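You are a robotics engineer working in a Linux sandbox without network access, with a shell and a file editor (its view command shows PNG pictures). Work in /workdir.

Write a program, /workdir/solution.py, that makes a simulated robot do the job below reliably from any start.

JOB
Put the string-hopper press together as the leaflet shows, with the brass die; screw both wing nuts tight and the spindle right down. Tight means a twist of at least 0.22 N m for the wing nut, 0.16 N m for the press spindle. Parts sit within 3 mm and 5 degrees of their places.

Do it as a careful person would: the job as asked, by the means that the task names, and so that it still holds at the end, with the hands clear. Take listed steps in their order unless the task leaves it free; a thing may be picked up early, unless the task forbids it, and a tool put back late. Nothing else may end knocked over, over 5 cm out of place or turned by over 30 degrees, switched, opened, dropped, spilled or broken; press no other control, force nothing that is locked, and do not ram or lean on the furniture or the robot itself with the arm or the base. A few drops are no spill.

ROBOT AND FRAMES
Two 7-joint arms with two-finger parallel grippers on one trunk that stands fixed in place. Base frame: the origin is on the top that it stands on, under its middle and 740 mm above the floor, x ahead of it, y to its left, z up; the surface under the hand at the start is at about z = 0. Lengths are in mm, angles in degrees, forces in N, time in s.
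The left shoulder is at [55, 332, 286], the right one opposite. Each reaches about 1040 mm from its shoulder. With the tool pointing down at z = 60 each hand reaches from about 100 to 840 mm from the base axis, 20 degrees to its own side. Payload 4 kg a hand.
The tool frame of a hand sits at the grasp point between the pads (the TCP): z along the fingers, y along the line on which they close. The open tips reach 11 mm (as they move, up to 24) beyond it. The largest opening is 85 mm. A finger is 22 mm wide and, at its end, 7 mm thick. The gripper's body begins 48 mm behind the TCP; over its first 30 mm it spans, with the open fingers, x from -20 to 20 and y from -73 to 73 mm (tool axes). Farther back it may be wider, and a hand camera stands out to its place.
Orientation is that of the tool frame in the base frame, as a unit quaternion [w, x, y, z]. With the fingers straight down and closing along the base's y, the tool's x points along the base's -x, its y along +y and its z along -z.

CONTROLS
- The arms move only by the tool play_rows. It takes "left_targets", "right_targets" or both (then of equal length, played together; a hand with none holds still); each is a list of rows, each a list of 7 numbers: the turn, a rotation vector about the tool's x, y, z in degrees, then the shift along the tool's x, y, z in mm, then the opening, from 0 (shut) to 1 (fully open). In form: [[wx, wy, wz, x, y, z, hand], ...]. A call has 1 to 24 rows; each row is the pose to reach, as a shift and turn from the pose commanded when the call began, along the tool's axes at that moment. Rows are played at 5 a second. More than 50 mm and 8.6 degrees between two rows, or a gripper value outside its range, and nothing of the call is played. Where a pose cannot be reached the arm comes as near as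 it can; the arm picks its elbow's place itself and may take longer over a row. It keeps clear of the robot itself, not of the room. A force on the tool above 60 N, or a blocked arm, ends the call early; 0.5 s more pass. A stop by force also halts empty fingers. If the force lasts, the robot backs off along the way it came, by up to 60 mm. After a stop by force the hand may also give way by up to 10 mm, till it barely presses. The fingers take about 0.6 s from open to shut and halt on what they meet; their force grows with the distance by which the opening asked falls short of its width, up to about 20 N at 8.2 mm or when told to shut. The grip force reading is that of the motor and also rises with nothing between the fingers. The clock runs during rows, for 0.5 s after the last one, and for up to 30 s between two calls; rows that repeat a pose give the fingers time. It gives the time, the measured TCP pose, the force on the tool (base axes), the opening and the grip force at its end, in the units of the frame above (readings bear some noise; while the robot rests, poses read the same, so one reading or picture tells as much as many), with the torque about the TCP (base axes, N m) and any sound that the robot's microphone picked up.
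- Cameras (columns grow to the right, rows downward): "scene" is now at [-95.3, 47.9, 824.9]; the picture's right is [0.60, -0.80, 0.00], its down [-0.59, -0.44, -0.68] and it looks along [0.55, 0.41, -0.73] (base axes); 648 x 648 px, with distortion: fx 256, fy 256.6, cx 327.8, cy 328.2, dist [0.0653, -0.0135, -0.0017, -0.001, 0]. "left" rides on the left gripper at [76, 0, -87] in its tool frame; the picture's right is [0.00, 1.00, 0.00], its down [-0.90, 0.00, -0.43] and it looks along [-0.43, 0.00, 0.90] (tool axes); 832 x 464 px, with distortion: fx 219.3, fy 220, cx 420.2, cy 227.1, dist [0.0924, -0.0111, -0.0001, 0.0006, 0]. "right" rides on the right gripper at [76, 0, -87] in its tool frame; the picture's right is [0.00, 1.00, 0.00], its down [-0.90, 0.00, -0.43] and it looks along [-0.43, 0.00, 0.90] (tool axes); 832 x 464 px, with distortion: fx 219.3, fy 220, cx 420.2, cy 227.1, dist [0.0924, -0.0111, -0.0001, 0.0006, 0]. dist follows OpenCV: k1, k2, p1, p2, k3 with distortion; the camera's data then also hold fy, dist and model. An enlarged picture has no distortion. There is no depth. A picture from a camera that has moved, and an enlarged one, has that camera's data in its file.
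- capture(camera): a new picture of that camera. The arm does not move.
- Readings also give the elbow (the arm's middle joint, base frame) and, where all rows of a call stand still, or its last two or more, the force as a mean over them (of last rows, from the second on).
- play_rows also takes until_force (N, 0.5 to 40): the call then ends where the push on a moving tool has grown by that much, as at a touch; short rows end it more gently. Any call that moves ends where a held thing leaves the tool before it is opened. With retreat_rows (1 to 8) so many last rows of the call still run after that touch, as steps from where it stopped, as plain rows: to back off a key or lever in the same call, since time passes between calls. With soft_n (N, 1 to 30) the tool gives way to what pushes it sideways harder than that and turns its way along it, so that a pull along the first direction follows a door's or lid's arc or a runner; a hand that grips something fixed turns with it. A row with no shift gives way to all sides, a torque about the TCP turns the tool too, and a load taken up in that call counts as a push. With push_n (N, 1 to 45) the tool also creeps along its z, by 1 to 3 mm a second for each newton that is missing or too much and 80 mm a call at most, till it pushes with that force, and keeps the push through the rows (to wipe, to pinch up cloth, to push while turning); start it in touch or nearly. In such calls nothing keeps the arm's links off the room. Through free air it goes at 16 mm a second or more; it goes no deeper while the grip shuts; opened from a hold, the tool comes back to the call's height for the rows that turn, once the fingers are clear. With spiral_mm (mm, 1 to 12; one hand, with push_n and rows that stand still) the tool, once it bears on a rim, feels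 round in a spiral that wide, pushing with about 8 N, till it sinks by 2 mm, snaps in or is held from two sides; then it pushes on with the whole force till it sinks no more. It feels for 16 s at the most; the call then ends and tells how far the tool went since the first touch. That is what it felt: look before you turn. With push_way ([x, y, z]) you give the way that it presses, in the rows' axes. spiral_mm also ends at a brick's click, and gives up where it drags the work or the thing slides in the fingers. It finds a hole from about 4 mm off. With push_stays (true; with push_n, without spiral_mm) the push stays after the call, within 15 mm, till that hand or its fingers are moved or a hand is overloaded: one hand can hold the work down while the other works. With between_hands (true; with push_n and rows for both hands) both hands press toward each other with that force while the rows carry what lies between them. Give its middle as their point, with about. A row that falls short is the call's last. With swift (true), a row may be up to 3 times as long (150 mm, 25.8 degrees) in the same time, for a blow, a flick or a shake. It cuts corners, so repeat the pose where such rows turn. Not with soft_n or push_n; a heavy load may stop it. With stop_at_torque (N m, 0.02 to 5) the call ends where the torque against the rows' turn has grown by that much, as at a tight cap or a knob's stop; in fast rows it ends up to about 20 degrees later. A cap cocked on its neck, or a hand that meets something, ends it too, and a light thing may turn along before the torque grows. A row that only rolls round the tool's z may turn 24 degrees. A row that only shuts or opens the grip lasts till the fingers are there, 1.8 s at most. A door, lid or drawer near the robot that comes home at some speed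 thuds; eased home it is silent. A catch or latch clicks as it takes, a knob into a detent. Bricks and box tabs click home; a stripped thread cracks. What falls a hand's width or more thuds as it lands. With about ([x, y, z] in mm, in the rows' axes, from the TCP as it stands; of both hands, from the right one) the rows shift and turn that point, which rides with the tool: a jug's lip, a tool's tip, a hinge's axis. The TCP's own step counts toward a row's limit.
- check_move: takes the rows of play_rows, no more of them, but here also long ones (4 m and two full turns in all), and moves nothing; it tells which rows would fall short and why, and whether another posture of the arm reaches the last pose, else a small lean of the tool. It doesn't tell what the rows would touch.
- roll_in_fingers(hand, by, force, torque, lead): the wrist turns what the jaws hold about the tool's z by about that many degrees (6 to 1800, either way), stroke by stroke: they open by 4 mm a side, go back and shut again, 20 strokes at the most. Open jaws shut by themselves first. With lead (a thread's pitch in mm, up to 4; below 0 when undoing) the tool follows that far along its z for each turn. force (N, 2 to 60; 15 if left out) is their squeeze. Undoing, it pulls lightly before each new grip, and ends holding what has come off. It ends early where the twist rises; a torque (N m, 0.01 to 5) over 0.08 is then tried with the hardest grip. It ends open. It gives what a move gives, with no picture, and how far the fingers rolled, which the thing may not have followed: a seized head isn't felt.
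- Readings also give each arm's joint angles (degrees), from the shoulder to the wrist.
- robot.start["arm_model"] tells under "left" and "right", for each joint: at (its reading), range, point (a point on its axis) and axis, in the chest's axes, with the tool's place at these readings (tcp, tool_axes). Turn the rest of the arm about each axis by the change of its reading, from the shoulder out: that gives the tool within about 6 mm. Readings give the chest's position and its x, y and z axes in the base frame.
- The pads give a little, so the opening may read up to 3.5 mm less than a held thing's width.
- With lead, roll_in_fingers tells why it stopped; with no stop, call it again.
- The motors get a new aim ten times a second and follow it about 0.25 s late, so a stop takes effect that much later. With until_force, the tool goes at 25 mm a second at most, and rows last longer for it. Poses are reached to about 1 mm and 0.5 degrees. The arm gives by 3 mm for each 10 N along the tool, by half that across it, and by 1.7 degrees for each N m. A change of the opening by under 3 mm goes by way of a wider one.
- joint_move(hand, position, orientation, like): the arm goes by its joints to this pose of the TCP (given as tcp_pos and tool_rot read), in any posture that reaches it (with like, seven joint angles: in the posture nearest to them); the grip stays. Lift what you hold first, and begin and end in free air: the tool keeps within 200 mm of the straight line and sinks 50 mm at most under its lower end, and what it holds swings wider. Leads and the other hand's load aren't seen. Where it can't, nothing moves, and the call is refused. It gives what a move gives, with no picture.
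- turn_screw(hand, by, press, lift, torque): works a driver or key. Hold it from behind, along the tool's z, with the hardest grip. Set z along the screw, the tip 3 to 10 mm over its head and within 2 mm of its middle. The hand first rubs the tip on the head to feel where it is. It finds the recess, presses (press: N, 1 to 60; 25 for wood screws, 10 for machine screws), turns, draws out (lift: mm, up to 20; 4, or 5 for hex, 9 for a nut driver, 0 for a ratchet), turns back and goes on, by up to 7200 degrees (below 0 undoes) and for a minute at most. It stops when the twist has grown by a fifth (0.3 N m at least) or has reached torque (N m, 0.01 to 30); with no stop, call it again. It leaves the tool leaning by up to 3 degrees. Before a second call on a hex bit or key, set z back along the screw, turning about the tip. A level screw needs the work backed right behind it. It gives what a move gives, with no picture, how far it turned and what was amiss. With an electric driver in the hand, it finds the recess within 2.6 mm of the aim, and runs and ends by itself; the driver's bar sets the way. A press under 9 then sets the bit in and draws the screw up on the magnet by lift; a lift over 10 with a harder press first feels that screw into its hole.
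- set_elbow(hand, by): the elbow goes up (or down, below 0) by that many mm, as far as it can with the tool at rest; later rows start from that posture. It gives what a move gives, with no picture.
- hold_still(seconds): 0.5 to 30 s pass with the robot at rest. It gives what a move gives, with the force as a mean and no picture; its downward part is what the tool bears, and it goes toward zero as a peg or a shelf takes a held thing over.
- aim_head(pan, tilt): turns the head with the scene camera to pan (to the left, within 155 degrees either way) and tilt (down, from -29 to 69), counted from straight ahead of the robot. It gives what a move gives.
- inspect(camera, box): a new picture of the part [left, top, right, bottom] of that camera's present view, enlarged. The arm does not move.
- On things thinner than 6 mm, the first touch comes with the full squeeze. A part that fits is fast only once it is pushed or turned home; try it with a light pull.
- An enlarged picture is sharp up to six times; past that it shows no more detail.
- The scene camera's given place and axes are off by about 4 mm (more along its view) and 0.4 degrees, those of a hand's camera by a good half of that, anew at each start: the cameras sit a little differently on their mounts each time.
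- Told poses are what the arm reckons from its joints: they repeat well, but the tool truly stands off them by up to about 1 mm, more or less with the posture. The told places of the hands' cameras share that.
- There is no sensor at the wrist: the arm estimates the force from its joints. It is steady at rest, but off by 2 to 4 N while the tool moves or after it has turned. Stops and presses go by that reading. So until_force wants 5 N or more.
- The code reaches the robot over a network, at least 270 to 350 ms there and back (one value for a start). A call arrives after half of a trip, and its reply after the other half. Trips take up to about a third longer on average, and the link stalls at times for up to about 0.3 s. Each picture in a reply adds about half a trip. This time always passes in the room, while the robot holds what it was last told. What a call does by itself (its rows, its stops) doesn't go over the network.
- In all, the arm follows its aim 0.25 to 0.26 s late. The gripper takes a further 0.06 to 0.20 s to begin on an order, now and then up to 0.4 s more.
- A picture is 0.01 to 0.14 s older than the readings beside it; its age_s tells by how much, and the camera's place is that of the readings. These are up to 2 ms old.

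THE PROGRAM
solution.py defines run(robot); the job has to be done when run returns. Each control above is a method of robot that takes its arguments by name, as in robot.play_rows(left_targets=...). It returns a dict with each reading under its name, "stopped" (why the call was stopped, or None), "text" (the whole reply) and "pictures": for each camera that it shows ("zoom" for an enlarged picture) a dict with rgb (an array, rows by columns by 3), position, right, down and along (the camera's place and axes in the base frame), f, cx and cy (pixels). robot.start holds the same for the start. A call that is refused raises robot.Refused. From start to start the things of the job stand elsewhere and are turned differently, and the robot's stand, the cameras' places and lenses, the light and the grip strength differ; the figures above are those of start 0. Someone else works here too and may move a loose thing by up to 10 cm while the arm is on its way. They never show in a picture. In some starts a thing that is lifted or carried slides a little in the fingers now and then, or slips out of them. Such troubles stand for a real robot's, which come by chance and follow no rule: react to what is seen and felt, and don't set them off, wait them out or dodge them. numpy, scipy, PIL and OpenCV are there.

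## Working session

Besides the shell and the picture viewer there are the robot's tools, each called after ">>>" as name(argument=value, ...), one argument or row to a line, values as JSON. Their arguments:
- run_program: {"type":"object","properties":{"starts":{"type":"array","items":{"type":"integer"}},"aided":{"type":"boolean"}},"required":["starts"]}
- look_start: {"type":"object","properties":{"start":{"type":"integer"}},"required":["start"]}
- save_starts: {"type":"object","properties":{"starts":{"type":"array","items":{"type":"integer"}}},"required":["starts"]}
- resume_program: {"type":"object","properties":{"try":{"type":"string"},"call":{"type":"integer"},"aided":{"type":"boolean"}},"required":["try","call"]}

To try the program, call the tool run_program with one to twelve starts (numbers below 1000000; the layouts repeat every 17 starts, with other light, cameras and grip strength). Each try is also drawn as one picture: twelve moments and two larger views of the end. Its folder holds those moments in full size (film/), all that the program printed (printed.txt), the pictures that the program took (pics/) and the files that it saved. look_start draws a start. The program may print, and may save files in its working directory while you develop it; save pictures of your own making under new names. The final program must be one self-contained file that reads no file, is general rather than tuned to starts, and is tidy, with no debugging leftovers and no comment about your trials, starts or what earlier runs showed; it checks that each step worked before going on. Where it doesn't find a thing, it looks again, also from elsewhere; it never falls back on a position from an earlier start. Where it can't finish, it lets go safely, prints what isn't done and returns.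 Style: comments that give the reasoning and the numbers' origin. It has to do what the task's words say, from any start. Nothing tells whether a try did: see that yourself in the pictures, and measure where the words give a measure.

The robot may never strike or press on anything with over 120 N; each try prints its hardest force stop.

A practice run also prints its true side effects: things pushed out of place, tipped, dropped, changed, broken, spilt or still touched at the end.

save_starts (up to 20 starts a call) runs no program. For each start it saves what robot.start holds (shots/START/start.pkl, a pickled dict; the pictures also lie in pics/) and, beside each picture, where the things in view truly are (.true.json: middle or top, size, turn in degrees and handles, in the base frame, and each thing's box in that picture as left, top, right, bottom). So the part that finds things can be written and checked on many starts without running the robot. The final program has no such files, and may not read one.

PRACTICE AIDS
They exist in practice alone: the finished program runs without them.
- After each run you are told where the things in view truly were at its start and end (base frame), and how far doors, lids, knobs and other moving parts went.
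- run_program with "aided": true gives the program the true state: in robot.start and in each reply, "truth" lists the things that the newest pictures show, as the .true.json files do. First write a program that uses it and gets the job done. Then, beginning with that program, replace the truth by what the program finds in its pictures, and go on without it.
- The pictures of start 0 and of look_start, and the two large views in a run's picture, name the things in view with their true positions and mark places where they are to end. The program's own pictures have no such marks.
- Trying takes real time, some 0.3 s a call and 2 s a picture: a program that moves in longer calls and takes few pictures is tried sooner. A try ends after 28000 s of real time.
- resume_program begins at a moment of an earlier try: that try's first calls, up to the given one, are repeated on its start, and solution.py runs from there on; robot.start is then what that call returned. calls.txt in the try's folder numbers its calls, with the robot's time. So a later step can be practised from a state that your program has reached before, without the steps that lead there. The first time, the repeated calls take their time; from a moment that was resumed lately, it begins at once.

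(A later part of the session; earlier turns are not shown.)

View /workdir/pics/m.png

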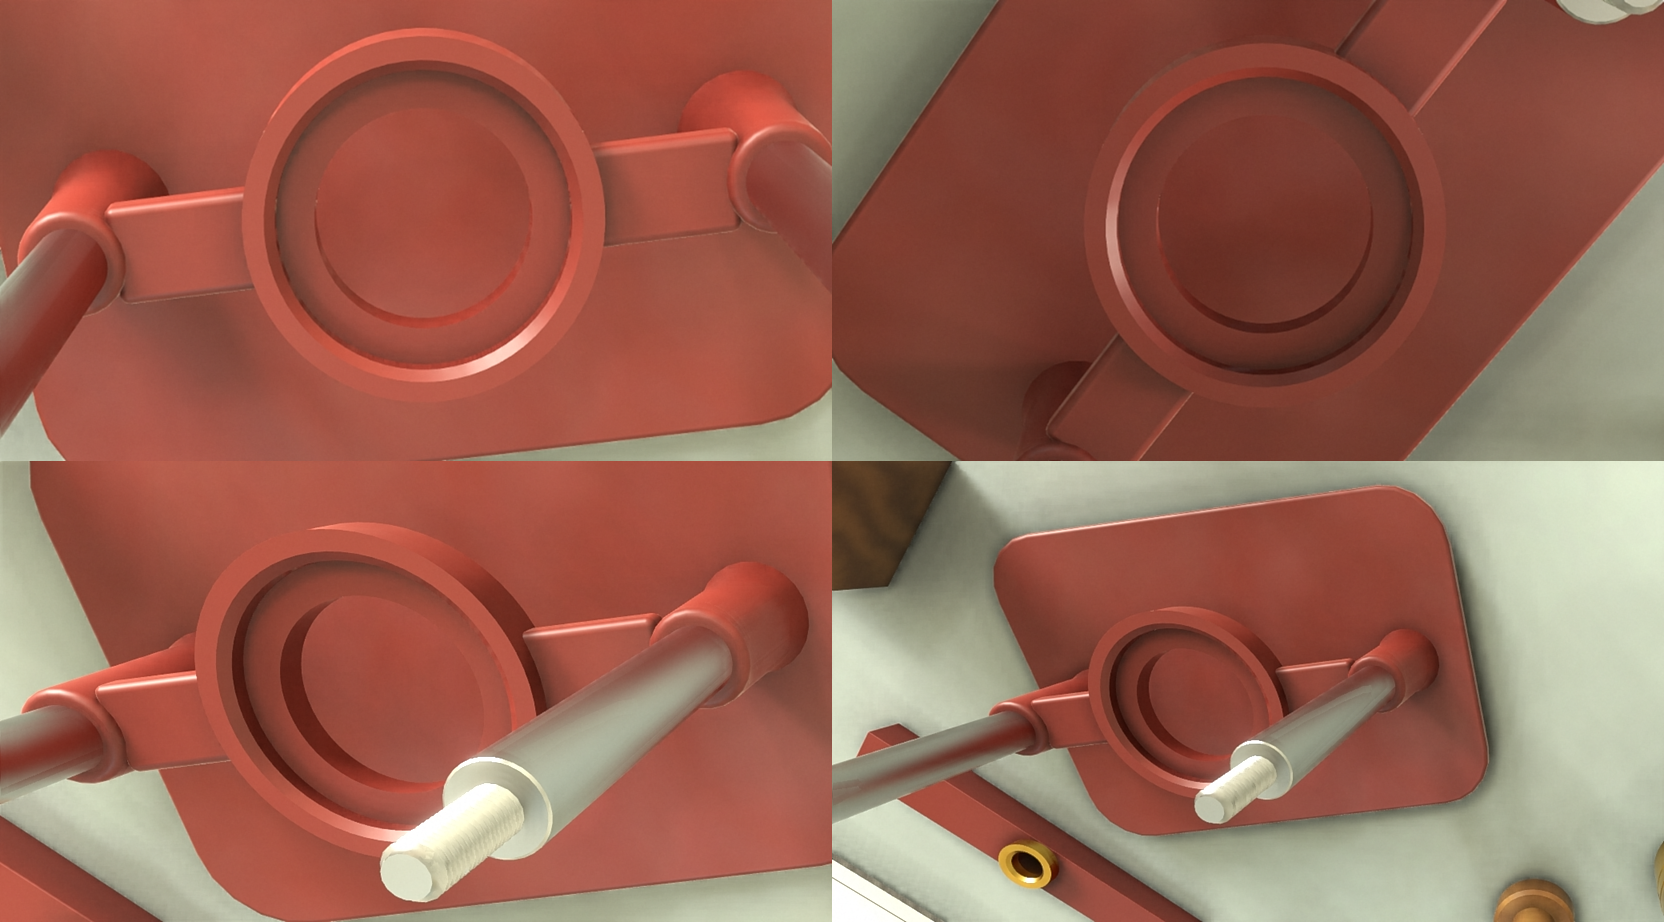

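```bash
cd /workdir; ls -la . src dev runs shots | head -150
```

```text
.:
total 44
drwxr-xr-x  8 agent agent 4096 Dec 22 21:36 .
drwxr-xr-x 22 root  root  4096 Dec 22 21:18 ..
drwxr-xr-x  2 agent agent 4096 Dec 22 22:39 dev
-rw-r--r--  1 agent agent  765 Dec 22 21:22 lay.py
drwxr-xr-x  2 agent agent 4096 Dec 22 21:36 pics
drwxr-xr-x 19 agent agent 4096 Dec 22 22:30 runs
drwxr-xr-x 22 agent agent 4096 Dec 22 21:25 shots
-rw-r--r--  1 agent agent 7345 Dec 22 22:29 solution.py
drwxr-xr-x  2 agent agent 4096 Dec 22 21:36 src
drwxr-xr-x  3 agent agent 4096 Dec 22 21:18 start0

dev:
total 120
drwxr-xr-x 2 agent agent 4096 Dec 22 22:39 .
drwxr-xr-x 8 agent agent 4096 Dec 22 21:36 ..
-rw-r--r-- 1 agent agent 3004 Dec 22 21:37 ba.py
-rw-r--r-- 1 agent agent 2550 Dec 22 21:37 ba1.pkl
-rw-r--r-- 1 agent agent 2550 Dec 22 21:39 ba2.pkl
-rw-r--r-- 1 agent agent  851 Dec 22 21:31 logm.py
-rw-r--r-- 1 agent agent  624 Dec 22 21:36 m1.py
-rw-r--r-- 1 agent agent 3562 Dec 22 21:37 m2.py
-rw-r--r-- 1 agent agent 2743 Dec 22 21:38 m3.py
-rw-r--r-- 1 agent agent 1877 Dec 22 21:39 m4.py
-rw-r--r-- 1 agent agent  933 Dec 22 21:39 m5.py
-rw-r--r-- 1 agent agent  699 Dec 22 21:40 m6.py
-rw-r--r-- 1 agent agent  403 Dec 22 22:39 m7.py
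-rw-r--r-- 1 agent agent 2118 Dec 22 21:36 meas.py
-rw-r--r-- 1 agent agent  659 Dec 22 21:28 mont.py
-rw-r--r-- 1 agent agent  805 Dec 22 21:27 x1.py
-rw-r--r-- 1 agent agent 1325 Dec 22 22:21 x10.py
-rw-r--r-- 1 agent agent 1021 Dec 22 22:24 x11.py
-rw-r--r-- 1 agent agent 1228 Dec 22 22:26 x12.py
-rw-r--r-- 1 agent agent 1242 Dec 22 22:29 x13.py
-rw-r--r-- 1 agent agent 1457 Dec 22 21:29 x2.py
-rw-r--r-- 1 agent agent 1212 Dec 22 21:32 x3.py
-rw-r--r-- 1 agent agent  713 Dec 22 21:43 x4.py
-rw-r--r-- 1 agent agent  859 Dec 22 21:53 x5.py
-rw-r--r-- 1 agent agent  982 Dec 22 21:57 x6.py
-rw-r--r-- 1 agent agent  451 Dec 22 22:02 x7.py
-rw-r--r-- 1 agent agent 1025 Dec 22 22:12 x8.py
-rw-r--r-- 1 agent agent  858 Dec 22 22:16 x9.py
-rw-r--r-- 1 agent agent 6103 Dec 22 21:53 xlib.py

runs:
total 76
drwxr-xr-x 19 agent agent 4096 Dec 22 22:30 .
drwxr-xr-x  8 agent agent 4096 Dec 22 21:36 ..
drwxr-xr-x  4 agent agent 4096 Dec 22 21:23 002_start2
drwxr-xr-x  4 agent agent 4096 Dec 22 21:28 004_start2
drwxr-xr-x  4 agent agent 4096 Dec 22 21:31 005_start2
drwxr-xr-x  4 agent agent 4096 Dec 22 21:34 006_start2
drwxr-xr-x  4 agent agent 4096 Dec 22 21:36 007_start2
drwxr-xr-x  4 agent agent 4096 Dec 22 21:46 008_start2
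drwxr-xr-x  4 agent agent 4096 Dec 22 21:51 009_start2
drwxr-xr-x  4 agent agent 4096 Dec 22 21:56 010_start19
drwxr-xr-x  4 agent agent 4096 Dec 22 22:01 011_start19
drwxr-xr-x  4 agent agent 4096 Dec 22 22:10 012_start19
drwxr-xr-x  3 agent agent 4096 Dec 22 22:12 013_start19
drwxr-xr-x  4 agent agent 4096 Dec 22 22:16 014_start19
drwxr-xr-x  3 agent agent 4096 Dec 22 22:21 015_start19
drwxr-xr-x  4 agent agent 4096 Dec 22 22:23 016_start19
drwxr-xr-x  4 agent agent 4096 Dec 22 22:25 017_start19
drwxr-xr-x  4 agent agent 4096 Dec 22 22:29 018_start19
drwxr-xr-x  4 agent agent 4096 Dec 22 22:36 019_start19

shots:
total 88
drwxr-xr-x 22 agent agent 4096 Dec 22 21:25 .
drwxr-xr-x  8 agent agent 4096 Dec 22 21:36 ..
drwxr-xr-x  3 agent agent 4096 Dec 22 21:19 0
drwxr-xr-x  3 agent agent 4096 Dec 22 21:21 10
drwxr-xr-x  3 agent agent 4096 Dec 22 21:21 11
drwxr-xr-x  3 agent agent 4096 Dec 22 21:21 12
drwxr-xr-x  3 agent agent 4096 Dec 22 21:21 13
drwxr-xr-x  3 agent agent 4096 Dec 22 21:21 15
drwxr-xr-x  3 agent agent 4096 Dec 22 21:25 17
drwxr-xr-x  3 agent agent 4096 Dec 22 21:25 19
drwxr-xr-x  3 agent agent 4096 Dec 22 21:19 2
drwxr-xr-x  3 agent agent 4096 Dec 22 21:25 21
drwxr-xr-x  3 agent agent 4096 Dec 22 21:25 26
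drwxr-xr-x  3 agent agent 4096 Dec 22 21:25 28
drwxr-xr-x  3 agent agent 4096 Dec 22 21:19 3
drwxr-xr-x  3 agent agent 4096 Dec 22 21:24 38
drwxr-xr-x  3 agent agent 4096 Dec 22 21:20 4
drwxr-xr-x  3 agent agent 4096 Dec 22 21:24 45
drwxr-xr-x  3 agent agent 4096 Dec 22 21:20 5
drwxr-xr-x  3 agent agent 4096 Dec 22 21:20 6
drwxr-xr-x  3 agent agent 4096 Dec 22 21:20 8
drwxr-xr-x  3 agent agent 4096 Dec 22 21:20 9

src:
total 24
drwxr-xr-x 2 agent agent 4096 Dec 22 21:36 .
drwxr-xr-x 8 agent agent 4096 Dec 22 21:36 ..
-rw-r--r-- 1 agent agent 1755 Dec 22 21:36 a_geometry.py
-rw-r--r-- 1 agent agent 8522 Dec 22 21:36 b_solids.py
```

```bash
cd /workdir; cat src/a_geometry.py src/b_solids.py
```

```text
import itertools

import cv2
import numpy as np
from scipy.spatial.transform import Rotation

# ---------------------------------------------------------------------------------------------
# Poses: 4 x 4 matrices. Lengths in mm, angles in degrees.
# ---------------------------------------------------------------------------------------------

X, Y, Z = np.eye(3)


def shift(x=0.0, y=0.0, z=0.0):
    pose = np.eye(4)
    pose[:3, 3] = x, y, z
    return pose


def turn(x=0.0, y=0.0, z=0.0):
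    """The pose that turns by this rotation vector."""
    pose = np.eye(4)
    pose[:3, :3] = cv2.Rodrigues(np.radians([x, y, z]))[0]
    return pose


def turn_of(pose):
    """The rotation vector of a pose, or of each in a stack of poses."""
    return np.degrees(Rotation.from_matrix(pose[..., :3, :3]).as_rotvec())


def inverse(pose):
    return np.linalg.inv(pose)


def place_of(pose):
    return pose[..., :3, 3]


def apply(pose, points):
    return np.asarray(points, float) @ pose[:3, :3].T + pose[:3, 3]


def length(vectors):
    return np.linalg.norm(vectors, axis=-1)


def unit(vectors):
    return vectors / np.maximum(length(vectors), 1e-9)[..., None]


def heading(vector):
    return np.degrees(np.arctan2(vector[1], vector[0]))


def wrapped(angle, period=360.0):
    return (angle + period / 2) % period - period / 2


def angle_between(a, b):
    return np.degrees(np.arccos(np.clip(unit(a) @ unit(b), -1, 1)))


def turned_about(point, rotation, pose):
    """The pose after a turn (in base axes) about a point."""
    return shift(*point) @ rotation @ shift(*-np.asarray(point)) @ pose


def swing(a, b):
    """The smallest turn that takes direction a to direction b."""
    return turn(*unit(np.cross(a, b)) * angle_between(a, b))


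# ---------------------------------------------------------------------------------------------
# Solids. One description of a thing serves for finding it in pictures and for keeping clear of it.
# ---------------------------------------------------------------------------------------------


class Section:
    """A plane figure, with a table of signed distances to its border (below 0 inside)."""

    def __init__(self, corners):
        self.corners = np.array(corners, float)
        self.cell = max(0.1, np.ptp(self.corners, axis=0).max() / 500)
        self.low = self.corners.min(0) - 60 * self.cell
        self.size = (np.ptp(self.corners, axis=0) / self.cell).astype(int) + 121
        inside = np.zeros(self.size[::-1], np.uint8)
        cv2.fillPoly(inside, [np.round((self.corners - self.low) / self.cell).astype(np.int32)], 1)
        self.table = self.cell * (cv2.distanceTransform(1 - inside, cv2.DIST_L2, 5)
                                  - cv2.distanceTransform(inside, cv2.DIST_L2, 5) + inside)

    def distance(self, a, b):
        a, b = (a - self.low[0]) / self.cell, (b - self.low[1]) / self.cell
        column, row = np.clip(a, 0, self.size[0] - 1), np.clip(b, 0, self.size[1] - 1)
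        return (self.table[(row + 0.5).astype(int), (column + 0.5).astype(int)]
                + self.cell * np.sqrt((a - column) ** 2 + (b - row) ** 2))


def along_line(a, b, step):
    """Points spread over a line, each with the line's direction (N x 6)."""
    count = max(1, int(length(b - a) / step + 0.37))
    share = (np.arange(count)[:, None] + 0.5) / count
    return np.hstack([a + share * (b - a), np.tile(unit(b - a), (count, 1))])


def along_circle(radius, z, step):
    count = max(10, int(2 * np.pi * radius / step))
    angle = np.arange(count) * 2 * np.pi / count
    c, s = np.cos(angle), np.sin(angle)
    return np.stack([radius * c, radius * s, np.full(count, z), -s, c, 0 * c], 1)


class Turned:
    """A body of revolution about its z; the profile is a closed line of (radius, z)."""

    def __init__(self, material, profile, pose=np.eye(4)):
        self.material, self.pose, self.profile = material, pose, np.array(profile, float)
        solid = self.profile[:, 0].min() == 0
        mirrored = self.profile[::-1] * [-1, 1]
        self.section = Section(np.vstack([self.profile, mirrored]) if solid else self.profile)

    def distance(self, p):
        return self.section.distance(np.sqrt(p[..., 0] ** 2 + p[..., 1] ** 2), p[..., 2])

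    def rims(self, step):
        return [along_circle(r, z, step) for r, z in self.profile if r > 0]

    def flanks(self, eye, step):
        """The lines along which the eye grazes the cylinders and cones."""
        lines, reach = [], np.hypot(eye[0], eye[1]) + 1e-9
        for (r0, z0), (r1, z1) in zip(self.profile, np.roll(self.profile, -1, 0)):
            if min(r0, r1) > 0 and abs(z1 - z0) > 2:
                cosine = (r0 + (r1 - r0) * (eye[2] - z0) / (z1 - z0)) / reach
                for side in (-1, 1) if abs(cosine) < 1 else ():
                    angle = np.arctan2(eye[1], eye[0]) + side * np.arccos(cosine)
                    out = np.array([np.cos(angle), np.sin(angle), 0])
                    lines.append(along_line(r0 * out + z0 * Z, r1 * out + z1 * Z, step))
        return lines

    def skin(self, step):
        rings = np.vstack([along_line(a, b, step)[:, :2]
                           for a, b in zip(self.profile, np.roll(self.profile, -1, 0))])
        return np.vstack([along_circle(r, z, step)[:, :3] for r, z in rings if r > 0])


class Slab:
    """A plane figure in x and y, drawn out from z0 to z1."""

    def __init__(self, material, corners, z0, z1, pose=np.eye(4)):
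        self.material, self.pose, self.z0, self.z1 = material, pose, z0, z1
        self.section = Section(corners)
        flat = np.pad(self.section.corners, ((0, 0), (0, 1)))
        self.sides = list(zip(flat, np.roll(flat, -1, 0)))

    def distance(self, p):
        across = self.section.distance(p[..., 0], p[..., 1])
        along = np.maximum(self.z0 - p[..., 2], p[..., 2] - self.z1)
        return (np.sqrt(np.maximum(across, 0) ** 2 + np.maximum(along, 0) ** 2)
                + np.minimum(np.maximum(across, along), 0))

    def rims(self, step):
        lines = [along_line(a + z * Z, b + z * Z, step)
                 for a, b in self.sides for z in (self.z0, self.z1)]
        for (a, b), (_, c) in zip(self.sides, self.sides[1:] + self.sides[:1]):
            if angle_between(b - a, c - b) > 60:  # gentler corners only stand for a curve
                lines.append(along_line(b + self.z0 * Z, b + self.z1 * Z, step))
        return lines

    def flanks(self, eye, step):
        return []

    def skin(self, step):
        low, high = self.section.corners.min(0), self.section.corners.max(0)
        x, y = np.meshgrid(*(along_line(low[[i]], high[[i]], step)[:, 0] for i in (0, 1)))
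        face = np.stack([x, y, 0 * x], -1)[self.section.distance(x, y) < 0]
        border = np.vstack([along_line(a, b, step)[:, :3] for a, b in self.sides])
        levels = along_line(self.z0 * Z, self.z1 * Z, step)[:, :3]
        return np.vstack([face + self.z0 * Z, face + self.z1 * Z] + [border + z for z in levels])


def rectangle(x0, x1, y0, y1, radius=0):
    if not radius:
        return [(x0, y0), (x1, y0), (x1, y1), (x0, y1)]
    middles = rectangle(x0 + radius, x1 - radius, y0 + radius, y1 - radius)
    return [(x + radius * np.cos(a), y + radius * np.sin(a)) for k, (x, y) in enumerate(middles)
            for a in np.radians(180 + 90 * k + np.linspace(0, 90, 6))]


class Shape:
    """A rigid thing made of solids. period: the least turn about its z that leaves it as it
    was, 0 if it is round."""

    def __init__(self, name, solids, period=180):
        self.name, self.solids, self.period = name, solids, period
        self.into = [inverse(solid.pose) for solid in solids]
        self.rim_points = {}
        corners = self.rims(4.0)[:, :3]
        self.middle = (corners.min(0) + corners.max(0)) / 2
        self.radius = length(corners - self.middle).max()
        self.step = max(1.5, self.radius / 14)  # some hundred points for a thing of any size
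        skins = [apply(solid.pose, solid.skin(2 * self.step)) for solid in solids]
        materials = np.concatenate([[s.material] * len(k) for s, k in zip(solids, skins)])
        bare = self.distance(np.vstack(skins)) > -0.5
        self.skin, self.materials = np.vstack(skins)[bare], materials[bare]
        self.points = np.vstack([self.skin, self.rims(2 * self.step)[:, :3]])

    def distance(self, points):
        return np.min([solid.distance(apply(into, points))
                       for solid, into in zip(self.solids, self.into)], 0)

    @staticmethod
    def gathered(solids_and_lines):
        lines = [moved_edges(solid.pose, line) for solid, some in solids_and_lines for line in some]
        return np.vstack(lines + [np.zeros((0, 6))])

    def rims(self, step):
        if step not in self.rim_points:
            self.rim_points[step] = self.gathered((s, s.rims(step)) for s in self.solids)
        return self.rim_points[step]

    def edges(self, eye):
        """All points, with directions, where a picture taken from the eye may show an edge."""
        flanks = self.gathered((solid, solid.flanks(apply(into, eye), self.step))
                               for solid, into in zip(self.solids, self.into))
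        return np.vstack([self.rims(self.step), flanks])

    def hides(self, points, eye, margin=-0.25):
        """Whether the shape, grown by the margin, stands between the eye and each point."""
        rays = unit(eye - points)
        nearest = np.sum((self.middle - points) * rays, 1)
        gone = np.maximum(nearest - self.radius - abs(margin), 0.0)
        end = np.minimum(nearest + self.radius + abs(margin), length(eye - points))
        hidden = np.zeros(len(points), bool)
        miss = length(points + nearest[:, None] * rays - self.middle)
        going = np.flatnonzero((miss < self.radius + abs(margin)) & (gone < end))
        while len(going):
            free = self.distance(points[going] + gone[going, None] * rays[going]) - margin
            hidden[going] = free < 0
            gone[going] += np.maximum(free, np.minimum(0.6 + 0.3 * gone[going], 2 * self.step))
            going = going[(free >= 0) & (gone[going] < end[going])]
        return hidden


def moved_edges(pose, edges):
    return np.hstack([apply(pose, edges[:, :3]), edges[:, 3:] @ pose[:3, :3].T])
```

```bash
cd /workdir; cat dev/xlib.py dev/meas.py dev/logm.py dev/m4.py lay.py
```

```text
import numpy as np, pickle, cv2
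from scipy.spatial.transform import Rotation as Rot
np.set_printoptions(precision=2,suppress=True,linewidth=200)
def q2m(q): return Rot.from_quat([q[1],q[2],q[3],q[0]]).as_matrix()
def m2q(M):
    q=Rot.from_matrix(M).as_quat(); return [float(q[3]),float(q[0]),float(q[1]),float(q[2])]
def rv(v): return Rot.from_rotvec(np.radians(np.asarray(v,float))).as_matrix()
def rotvec(M): return np.degrees(Rot.from_matrix(M).as_rotvec())
def down(yaw,pitch=0): return rv([0,0,yaw])@np.diag([-1.,1,-1])@rv([0,pitch,0])
class Hand:
    def __init__(s,robot,side):
        s.r=robot; s.side=side; s.take(robot.start); s.sync(); s.open=min(1,s.width/85)
    def take(s,r):
        s.last=r; h=s.side
        s.p=np.array(r[h+'_tcp_pos']); s.R=q2m(r[h+'_tool_rot']); s.f=np.array(r[h+'_ft_force']); s.t=np.array(r[h+'_torque']); s.width=r[h+'_width']; s.q=np.array(r[h+'_joint angles']); s.gf=r[h+'_gripper_force']
        return r
    def sync(s): s.cp=s.p.copy(); s.cR=s.R.copy()
    def show(s,tag=''):
        extra=[l for l in s.last['text'].split('\n') if not l.startswith(('left_','right_','time','chest','head'))]
        print(tag,'t',s.last.get('time'),'p',s.p,'dp',s.p-s.cp,'dR',rotvec(s.R@s.cR.T),'F',s.f,'T',s.t,'w',s.width,s.gf,'q',s.q,'stop',s.last['stopped'],extra)
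    def play(s,poses,**kw):
        rows=[[*map(float,rotvec(s.cR.T@R)),*map(float,s.cR.T@(p-s.cp)),float(o)] for p,R,o in poses]
        r=s.take(s.r.play_rows(**{s.side+'_targets':rows},**kw))
        s.open=poses[-1][2]
        if r['stopped'] or kw.get('push_n') or kw.get('soft_n'): s.sync()
        else: s.cp,s.cR=np.array(poses[-1][0],float),poses[-1][1]
        return r
    def go(s,p=None,R=None,o=None,v=40,w=8,hold=0,**kw):
        p=s.cp if p is None else np.array(p,float); R=s.cR if R is None else R; o=s.open if o is None else o
        d=rotvec(s.cR.T@R); n=int(max(1,np.ceil(np.linalg.norm(p-s.cp)/v),np.ceil(np.linalg.norm(d)/w)))
        poses=[(s.cp+(p-s.cp)*i/n,s.cR@rv(d*i/n),o) for i in range(1,n+1)]
        poses+=[poses[-1]]*hold
        for i in range(0,len(poses),22):
            r=s.play(poses[i:i+22],**kw)
            if r['stopped']: break
        return r
    def grip(s,mm): return s.go(o=mm/85,hold=1)
def project(c,P):
    P=np.atleast_2d(np.asarray(P,float))-c['position']
    z=P@c['along']; x=P@c['right']/z; y=P@c['down']/z
    if 'dist' in c:
        k1,k2,p1,p2,k3=c['dist']; r2=x*x+y*y; k=1+k1*r2+k2*r2*r2
        x,y=x*k+2*p1*x*y+p2*(r2+2*x*x),y*k+p1*(r2+2*y*y)+2*p2*x*y
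    return np.c_[c['f']*x+c['cx'],c.get('fy',c['f'])*y+c['cy']]
def handcam(h):
    st=h.r.start if 'cam0' not in h.__dict__ else None
    c=dict(f=219.3,fy=220.,cx=420.2,cy=227.1,dist=[0.0924,-0.0111,-0.0001,0.0006,0])
    c.update(position=h.p+h.R@[76,0,-87],right=h.R@[0,1,0],down=h.R@[-0.903,0,-0.43],along=h.R@[-0.43,0,0.903])
    return c
def zoom(h,P,rad,cam=None,name=None):
    c=cam or handcam(h); P=np.asarray(P,float)
    uv=project(c,P)[0]; r=rad*c['f']/((P-c['position'])@c['along'])
    r=h.r.inspect(camera=name or h.side,box=[max(0,int(uv[0]-r)),max(0,int(uv[1]-r)),min(832,int(uv[0]+r)),min(464,int(uv[1]+r))])
    return r
def truth(r,name): return [t for t in r['truth'] if t['name']==name]
LOG=[]
def keep(h,r,tag):
    c=dict(list(r['pictures'].values())[0]); c.update(tag=tag,p=h.p.copy(),R=h.R.copy(),q=h.q.copy(),width=h.width,side=h.side,truth=r.get('truth'))
    LOG.append(c); return c
def dump(): pickle.dump(LOG,open('log.pkl','wb'))
import atexit; atexit.register(dump)
def tip(w): return 11.4-43.3+np.sqrt(57.15**2-(w/2-5.4)**2)
def tr(h,*names):
    print('   truth',[(t['name'],t['centre'],t['yaw'],t['tilt'],{k:v for k,v in t.items() if k not in ('name','centre','yaw','tilt','size','box','foot_top_z')}) for t in h.last['truth'] if any(n in t['name'] for n in names)])
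def show(s,tag=''):
    extra=[l for l in s.last['text'].split('\n') if not l.startswith(('left_','right_','time','chest','head')) and 'joints allow' not in l]
    print(tag,'t',s.last.get('time'),'p',s.p,'dp',s.p-s.cp,'dR',rotvec(s.R@s.cR.T).round(1),'F',s.f,'T',s.t,'w',s.width,s.gf,'q7',s.q[6],'stop',s.last['stopped'],extra)
Hand.show=show
def look(h,r=45): return keep(h,zoom(h,h.p+h.R@[0,0,15],r),'hand')
def pick(L,xy,yaw,w,zt,name,zup=270):
    L.go([*L.cp[:2],zup]); L.go([*xy,zup],down(yaw),o=min(85,w+20)/85,v=30); L.go([*xy,zt+tip(w)+40]); L.go([*xy,zt+tip(w)],v=8); L.show('at '+name)
    L.go(o=0,hold=3); L.show('grip'); look(L); L.go([*xy,zup],v=25); L.show('up'); look(L); L.take(L.r.hold_still(seconds=.5)); tr(L,name)
def put(L,xy,yaw,w,z,zin,name):
    L.go([*xy,L.cp[2]],down(yaw),v=30); L.go([*xy,z+zin+25],v=20); L.go([*xy,z+zin+4],v=5,hold=1); L.show('over'); look(L)
    L.go([*xy,z-3],v=2,until_force=7); L.show('down'); tr(L,name,'stand')
def free(L,w,name):
    L.go(o=(w+12)/85,hold=3); L.show('open'); L.go(L.cp+[0,0,40],v=10); look(L); L.take(L.r.hold_still(seconds=.5)); tr(L,name,'stand')
def where(L,name,near,prec=None):
    L.take(L.r.hold_still(seconds=.5))
    ts=[t for t in L.last['truth'] if name in t['name']]
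    t=min(ts,key=lambda t:np.linalg.norm(np.array(t['centre'][:2])-near))
    xy=np.array(t['centre'][:2])
    if np.abs(xy-near).max()<.8: xy=np.array(near,float)
    return xy,t
def pick(L,xy,yaw,w,zt,name,zup=280,pitch=0):
    for k in range(3):
        L.go([*L.cp[:2],zup]); L.go([*xy,zup],down(yaw,pitch),o=min(85,w+24)/85,v=30); L.go([*xy,130]); 
        xy,t=where(L,name,xy); print('see',t['name'],t['centre'],t['yaw'],t['tilt']); assert t['tilt']<3
        a=down(yaw,pitch)[:,2]; P=np.array([*xy,zt+11*abs(np.sin(np.radians(pitch)))])-a*tip(w)
        L.go([*P[:2],130]); L.go(P+[0,0,40]); L.go(P,v=8); L.show('at '+name)
        L.go(o=0,hold=3); L.show('grip'); r=L.go([*P[:2],zup],v=20); L.show('up')
        if not r['stopped']: return
def put(L,xy,yaw,w,z,zin,name):
    L.go([*xy,L.cp[2]],down(yaw),v=30); L.go([*xy,z+zin+25],v=20); L.go([*xy,z+zin+4],v=5,hold=1); L.show('over')
    L.go(L.cp+[*(xy-L.p[:2]),0]); L.show('over2')
    L.go([*L.cp[:2],z-4],v=2,until_force=7); L.show('down'); tr(L,name,'stand')
import sys,pickle
sys.path.insert(0,'/workdir/dev')
for f in ['a_geometry','b_solids']: exec(open(f'/workdir/src/{f}.py').read())
from logm import sheet
np.set_printoptions(precision=2,suppress=True,linewidth=200)
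def campose(c):
    T=np.eye(4); T[:3,0]=c['right'];T[:3,1]=c['down'];T[:3,2]=c['along'];T[:3,3]=c['position']; return T
def toolpose(c):
    T=np.eye(4); T[:3,:3]=c['R']; T[:3,3]=c['p']; return T
def proj(c,P,E=np.eye(4)):
    p=apply(inverse(campose(c)@E),P); return p[...,:2]/p[...,2:]*c['f']+[c['cx'],c['cy']]
def planeview(c,T,ar,br,s=8,E=np.eye(4),grid=5):
    a,b=np.meshgrid(np.arange(ar[0],ar[1],1/s),np.arange(br[1],br[0],-1/s))
    uv=proj(c,apply(T,np.stack([a,b,0*a],-1)),E).astype(np.float32)
    im=cv2.remap(c['rgb'],uv[...,0],uv[...,1],cv2.INTER_LINEAR); g=im.copy()
    for x in range(int(np.ceil(ar[0]/grid))*grid,ar[1],grid):
        cv2.line(g,(int((x-ar[0])*s),0),(int((x-ar[0])*s),9999),(0,0,255),1)
    for y in range(int(np.ceil(br[0]/grid))*grid,br[1],grid):
        cv2.line(g,(0,int((br[1]-y)*s)),(9999,int((br[1]-y)*s)),(0,0,255),1)
    im=cv2.addWeighted(im,.75,g,.25,0)
    for x in range(int(np.ceil(ar[0]/grid/2))*grid*2,ar[1],grid*2): cv2.putText(im,str(x),(int((x-ar[0])*s),10),0,.35,(0,0,255))
    for y in range(int(np.ceil(br[0]/grid/2))*grid*2,br[1],grid*2): cv2.putText(im,str(y),(0,int((br[1]-y)*s)),0,.35,(0,0,255))
    return im
def measure(c,uv,n,rng,sig):
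    if 'F' not in c: c['F']=cv2.GaussianBlur(np.log(c['rgb'].astype(np.float32)+25),(0,0),.8)
    R=int(np.ceil(rng))+2; s=np.arange(-R,R+1); t=np.c_[-n[:,1],n[:,0]]
    prof=0
    for k in (-3,-1.5,0,1.5,3):
        q=(uv[:,None]+s[None,:,None]*n[:,None]+k*t[:,None]).astype(np.float32)
        prof=prof+cv2.remap(c['F'],q[...,0],q[...,1],cv2.INTER_LINEAR,borderMode=cv2.BORDER_REPLICATE)/5
    g=length(prof[:,2:]-prof[:,:-2]); m=g[:,1:-1]; ss=s[2:-2]
    peak=(m>=g[:,:-2])&(m>g[:,2:])&(m>.04)
    sc=peak*(m/(m+.25))*np.exp(-.5*(ss/sig)**2); j=sc.argmax(1); i=np.arange(len(j))
    a,b,d=g[i,j],g[i,j+1],g[i,j+2]
    return ss[j]+.5*(a-d)/np.minimum(a-2*b+d,-1e-6)*(sc[i,j]>0),(sc[i,j]>0)*b/(b+.1)
import pickle,sys,numpy as np
from PIL import Image,ImageDraw
def sheet(ims,out,cols=3,w=None,labels=None):
    ims=[Image.fromarray(i) for i in ims]
    w=w or min(832,1980//cols)
    ims=[i.resize((w,int(i.height*w/i.width)),Image.LANCZOS) if i.width!=w else i for i in ims]
    h=max(i.height for i in ims)
    W=Image.new('RGB',(w*cols,h*((len(ims)+cols-1)//cols)))
    for k,i in enumerate(ims):
        if labels: ImageDraw.Draw(i).text((3,3),str(labels[k]),fill=(255,255,0))
        W.paste(i,(w*(k%cols),h*(k//cols)))
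    W.save(out)
if __name__=='__main__':
    L=pickle.load(open(sys.argv[1]+'/log.pkl','rb'))
    a=sys.argv[2].split('x')
    idx=eval(sys.argv[3]) if len(sys.argv)>3 else range(len(L))
    sheet([L[i]['rgb'] for i in idx],'/workdir/pics/m.png',int(a[0]),int(a[1]) if len(a)>1 else None,[f"{i} {L[i]['tag']}" for i in idx])
__name__='x'
exec(open('/workdir/dev/m2.py').read())
c0,ps=pickle.load(open('ba2.pkl','rb')); cam.update(c0)
YZ=turn(90,0,0); 
yz=np.eye(4); yz[:3,:3]=np.c_[Y,Z,X]; xz=turn(90,0,0)
ims=[planeview(L5[19],toolpose(L5[19])@yz,(-100,100),(-170,30),3.3,grid=10),planeview(L5[20],toolpose(L5[20])@xz,(-90,110),(-170,30),3.3,grid=10)]
def pads(p):
    fr=turn(90,0,0)  # slab x=tool x, slab y=tool z, slab z=-tool y
    def poly(a,z0,z1,r): return [(-a,z0),(a,z0)]+[(a-r+r*np.cos(t),z1-r+r*np.sin(t)) for t in np.linspace(0,np.pi/2,4)]+[(-a+r+r*np.cos(t),z1-r+r*np.sin(t)) for t in np.linspace(np.pi/2,np.pi,4)]
    so=[]
    for s in (0,180):
        so+=[Slab('k',poly(11,p.z0,p.z1,p.r),p.y0,p.y1,turn(z=s)@fr),Slab('k',poly(11,p.z0,p.z1,p.r),p.y1,p.y2,turn(z=s)@fr)]
    return so,shift(p.x,p.y,0)@turn(p.a,p.b,p.c)
vs=V('fingers')+[L5[15],L5[16]]
mount=[inverse(toolpose(c))@campose(c) for c in vs]
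print(np.array([np.r_[place_of(m),turn_of(m)] for m in mount]))
M=np.eye(4); M[:3,3]=np.mean([place_of(m) for m in mount],0); M[:3,:3]=Rotation.from_matrix([m[:3,:3] for m in mount]).mean().as_matrix()
base=lambda c:campose(c)@inverse(M)
O['pads']=dict(p=D(x=0,y=0,a=0,b=0,c=0,z0=-26.5,z1=11,r=3.5,y0=42.6,y1=43.7,y2=50),step=1,views=vs,f=pads,base=base)
ba(O,cam,['pads'],[1,1,.5,.3],freecam=False,prior=1,only=['x','y','z0','z1','y2'])
a=ba(O,cam,['pads'],[.3,.2,.1,.1,.1],freecam=False,prior=.1)
ims+=[a[-1],a[0]]
O['shut']=dict(p=D(x=0,y=0,a=0,b=0,c=0,z0=-13,z1=24.5,r=3.5,y0=0,y1=.5,y2=7),step=1,views=[L5[18]],f=pads,base=base)
ims+=ba(O,cam,['shut'],[1,1,.5,.3,.1],freecam=False,prior=1,only=['y','z0','z1','y2','y1'])
O['half']=dict(p=D(x=0,y=0,a=0,b=0,c=0,z0=-14.5,z1=23,r=3.5,y0=19.7,y1=21,y2=27.2),step=1,views=[L5[17]],f=pads,base=base)
ims+=ba(O,cam,['half'],[1,1,.5,.3,.1],freecam=False,prior=1,only=['y','z0','z1','y2','y1','y0'])
sheet(ims,'/workdir/pics/m.png',3)
import json,pickle,glob,os,sys
import numpy as np
ss=sorted(int(os.path.basename(p)) for p in glob.glob('shots/*'))
if len(sys.argv)>1: ss=[int(a) for a in sys.argv[1:]]
for s in ss:
    st=pickle.load(open(f'shots/{s}/start.pkl','rb'))
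    print('==',s,'L',st['left_tcp_pos'],st['left_tool_rot'],'R',st['right_tcp_pos'],st['right_tool_rot'],'chest',st['chest position'],st['chest axes'][0],st['head pan, tilt'], st['pictures']['scene']['position'])
    seen={}
    for c in ['scene','left','right']:
        for e in json.load(open(f'shots/{s}/pics/000_{c}.true.json'))['things']:
            seen[(e['name'],tuple(e['centre']))]=e
    for e in seen.values():
        if 'size' in e: print('   ',e['name'],e['centre'],e['size'],e['yaw'],e['tilt'],e['foot_top_z'])
```

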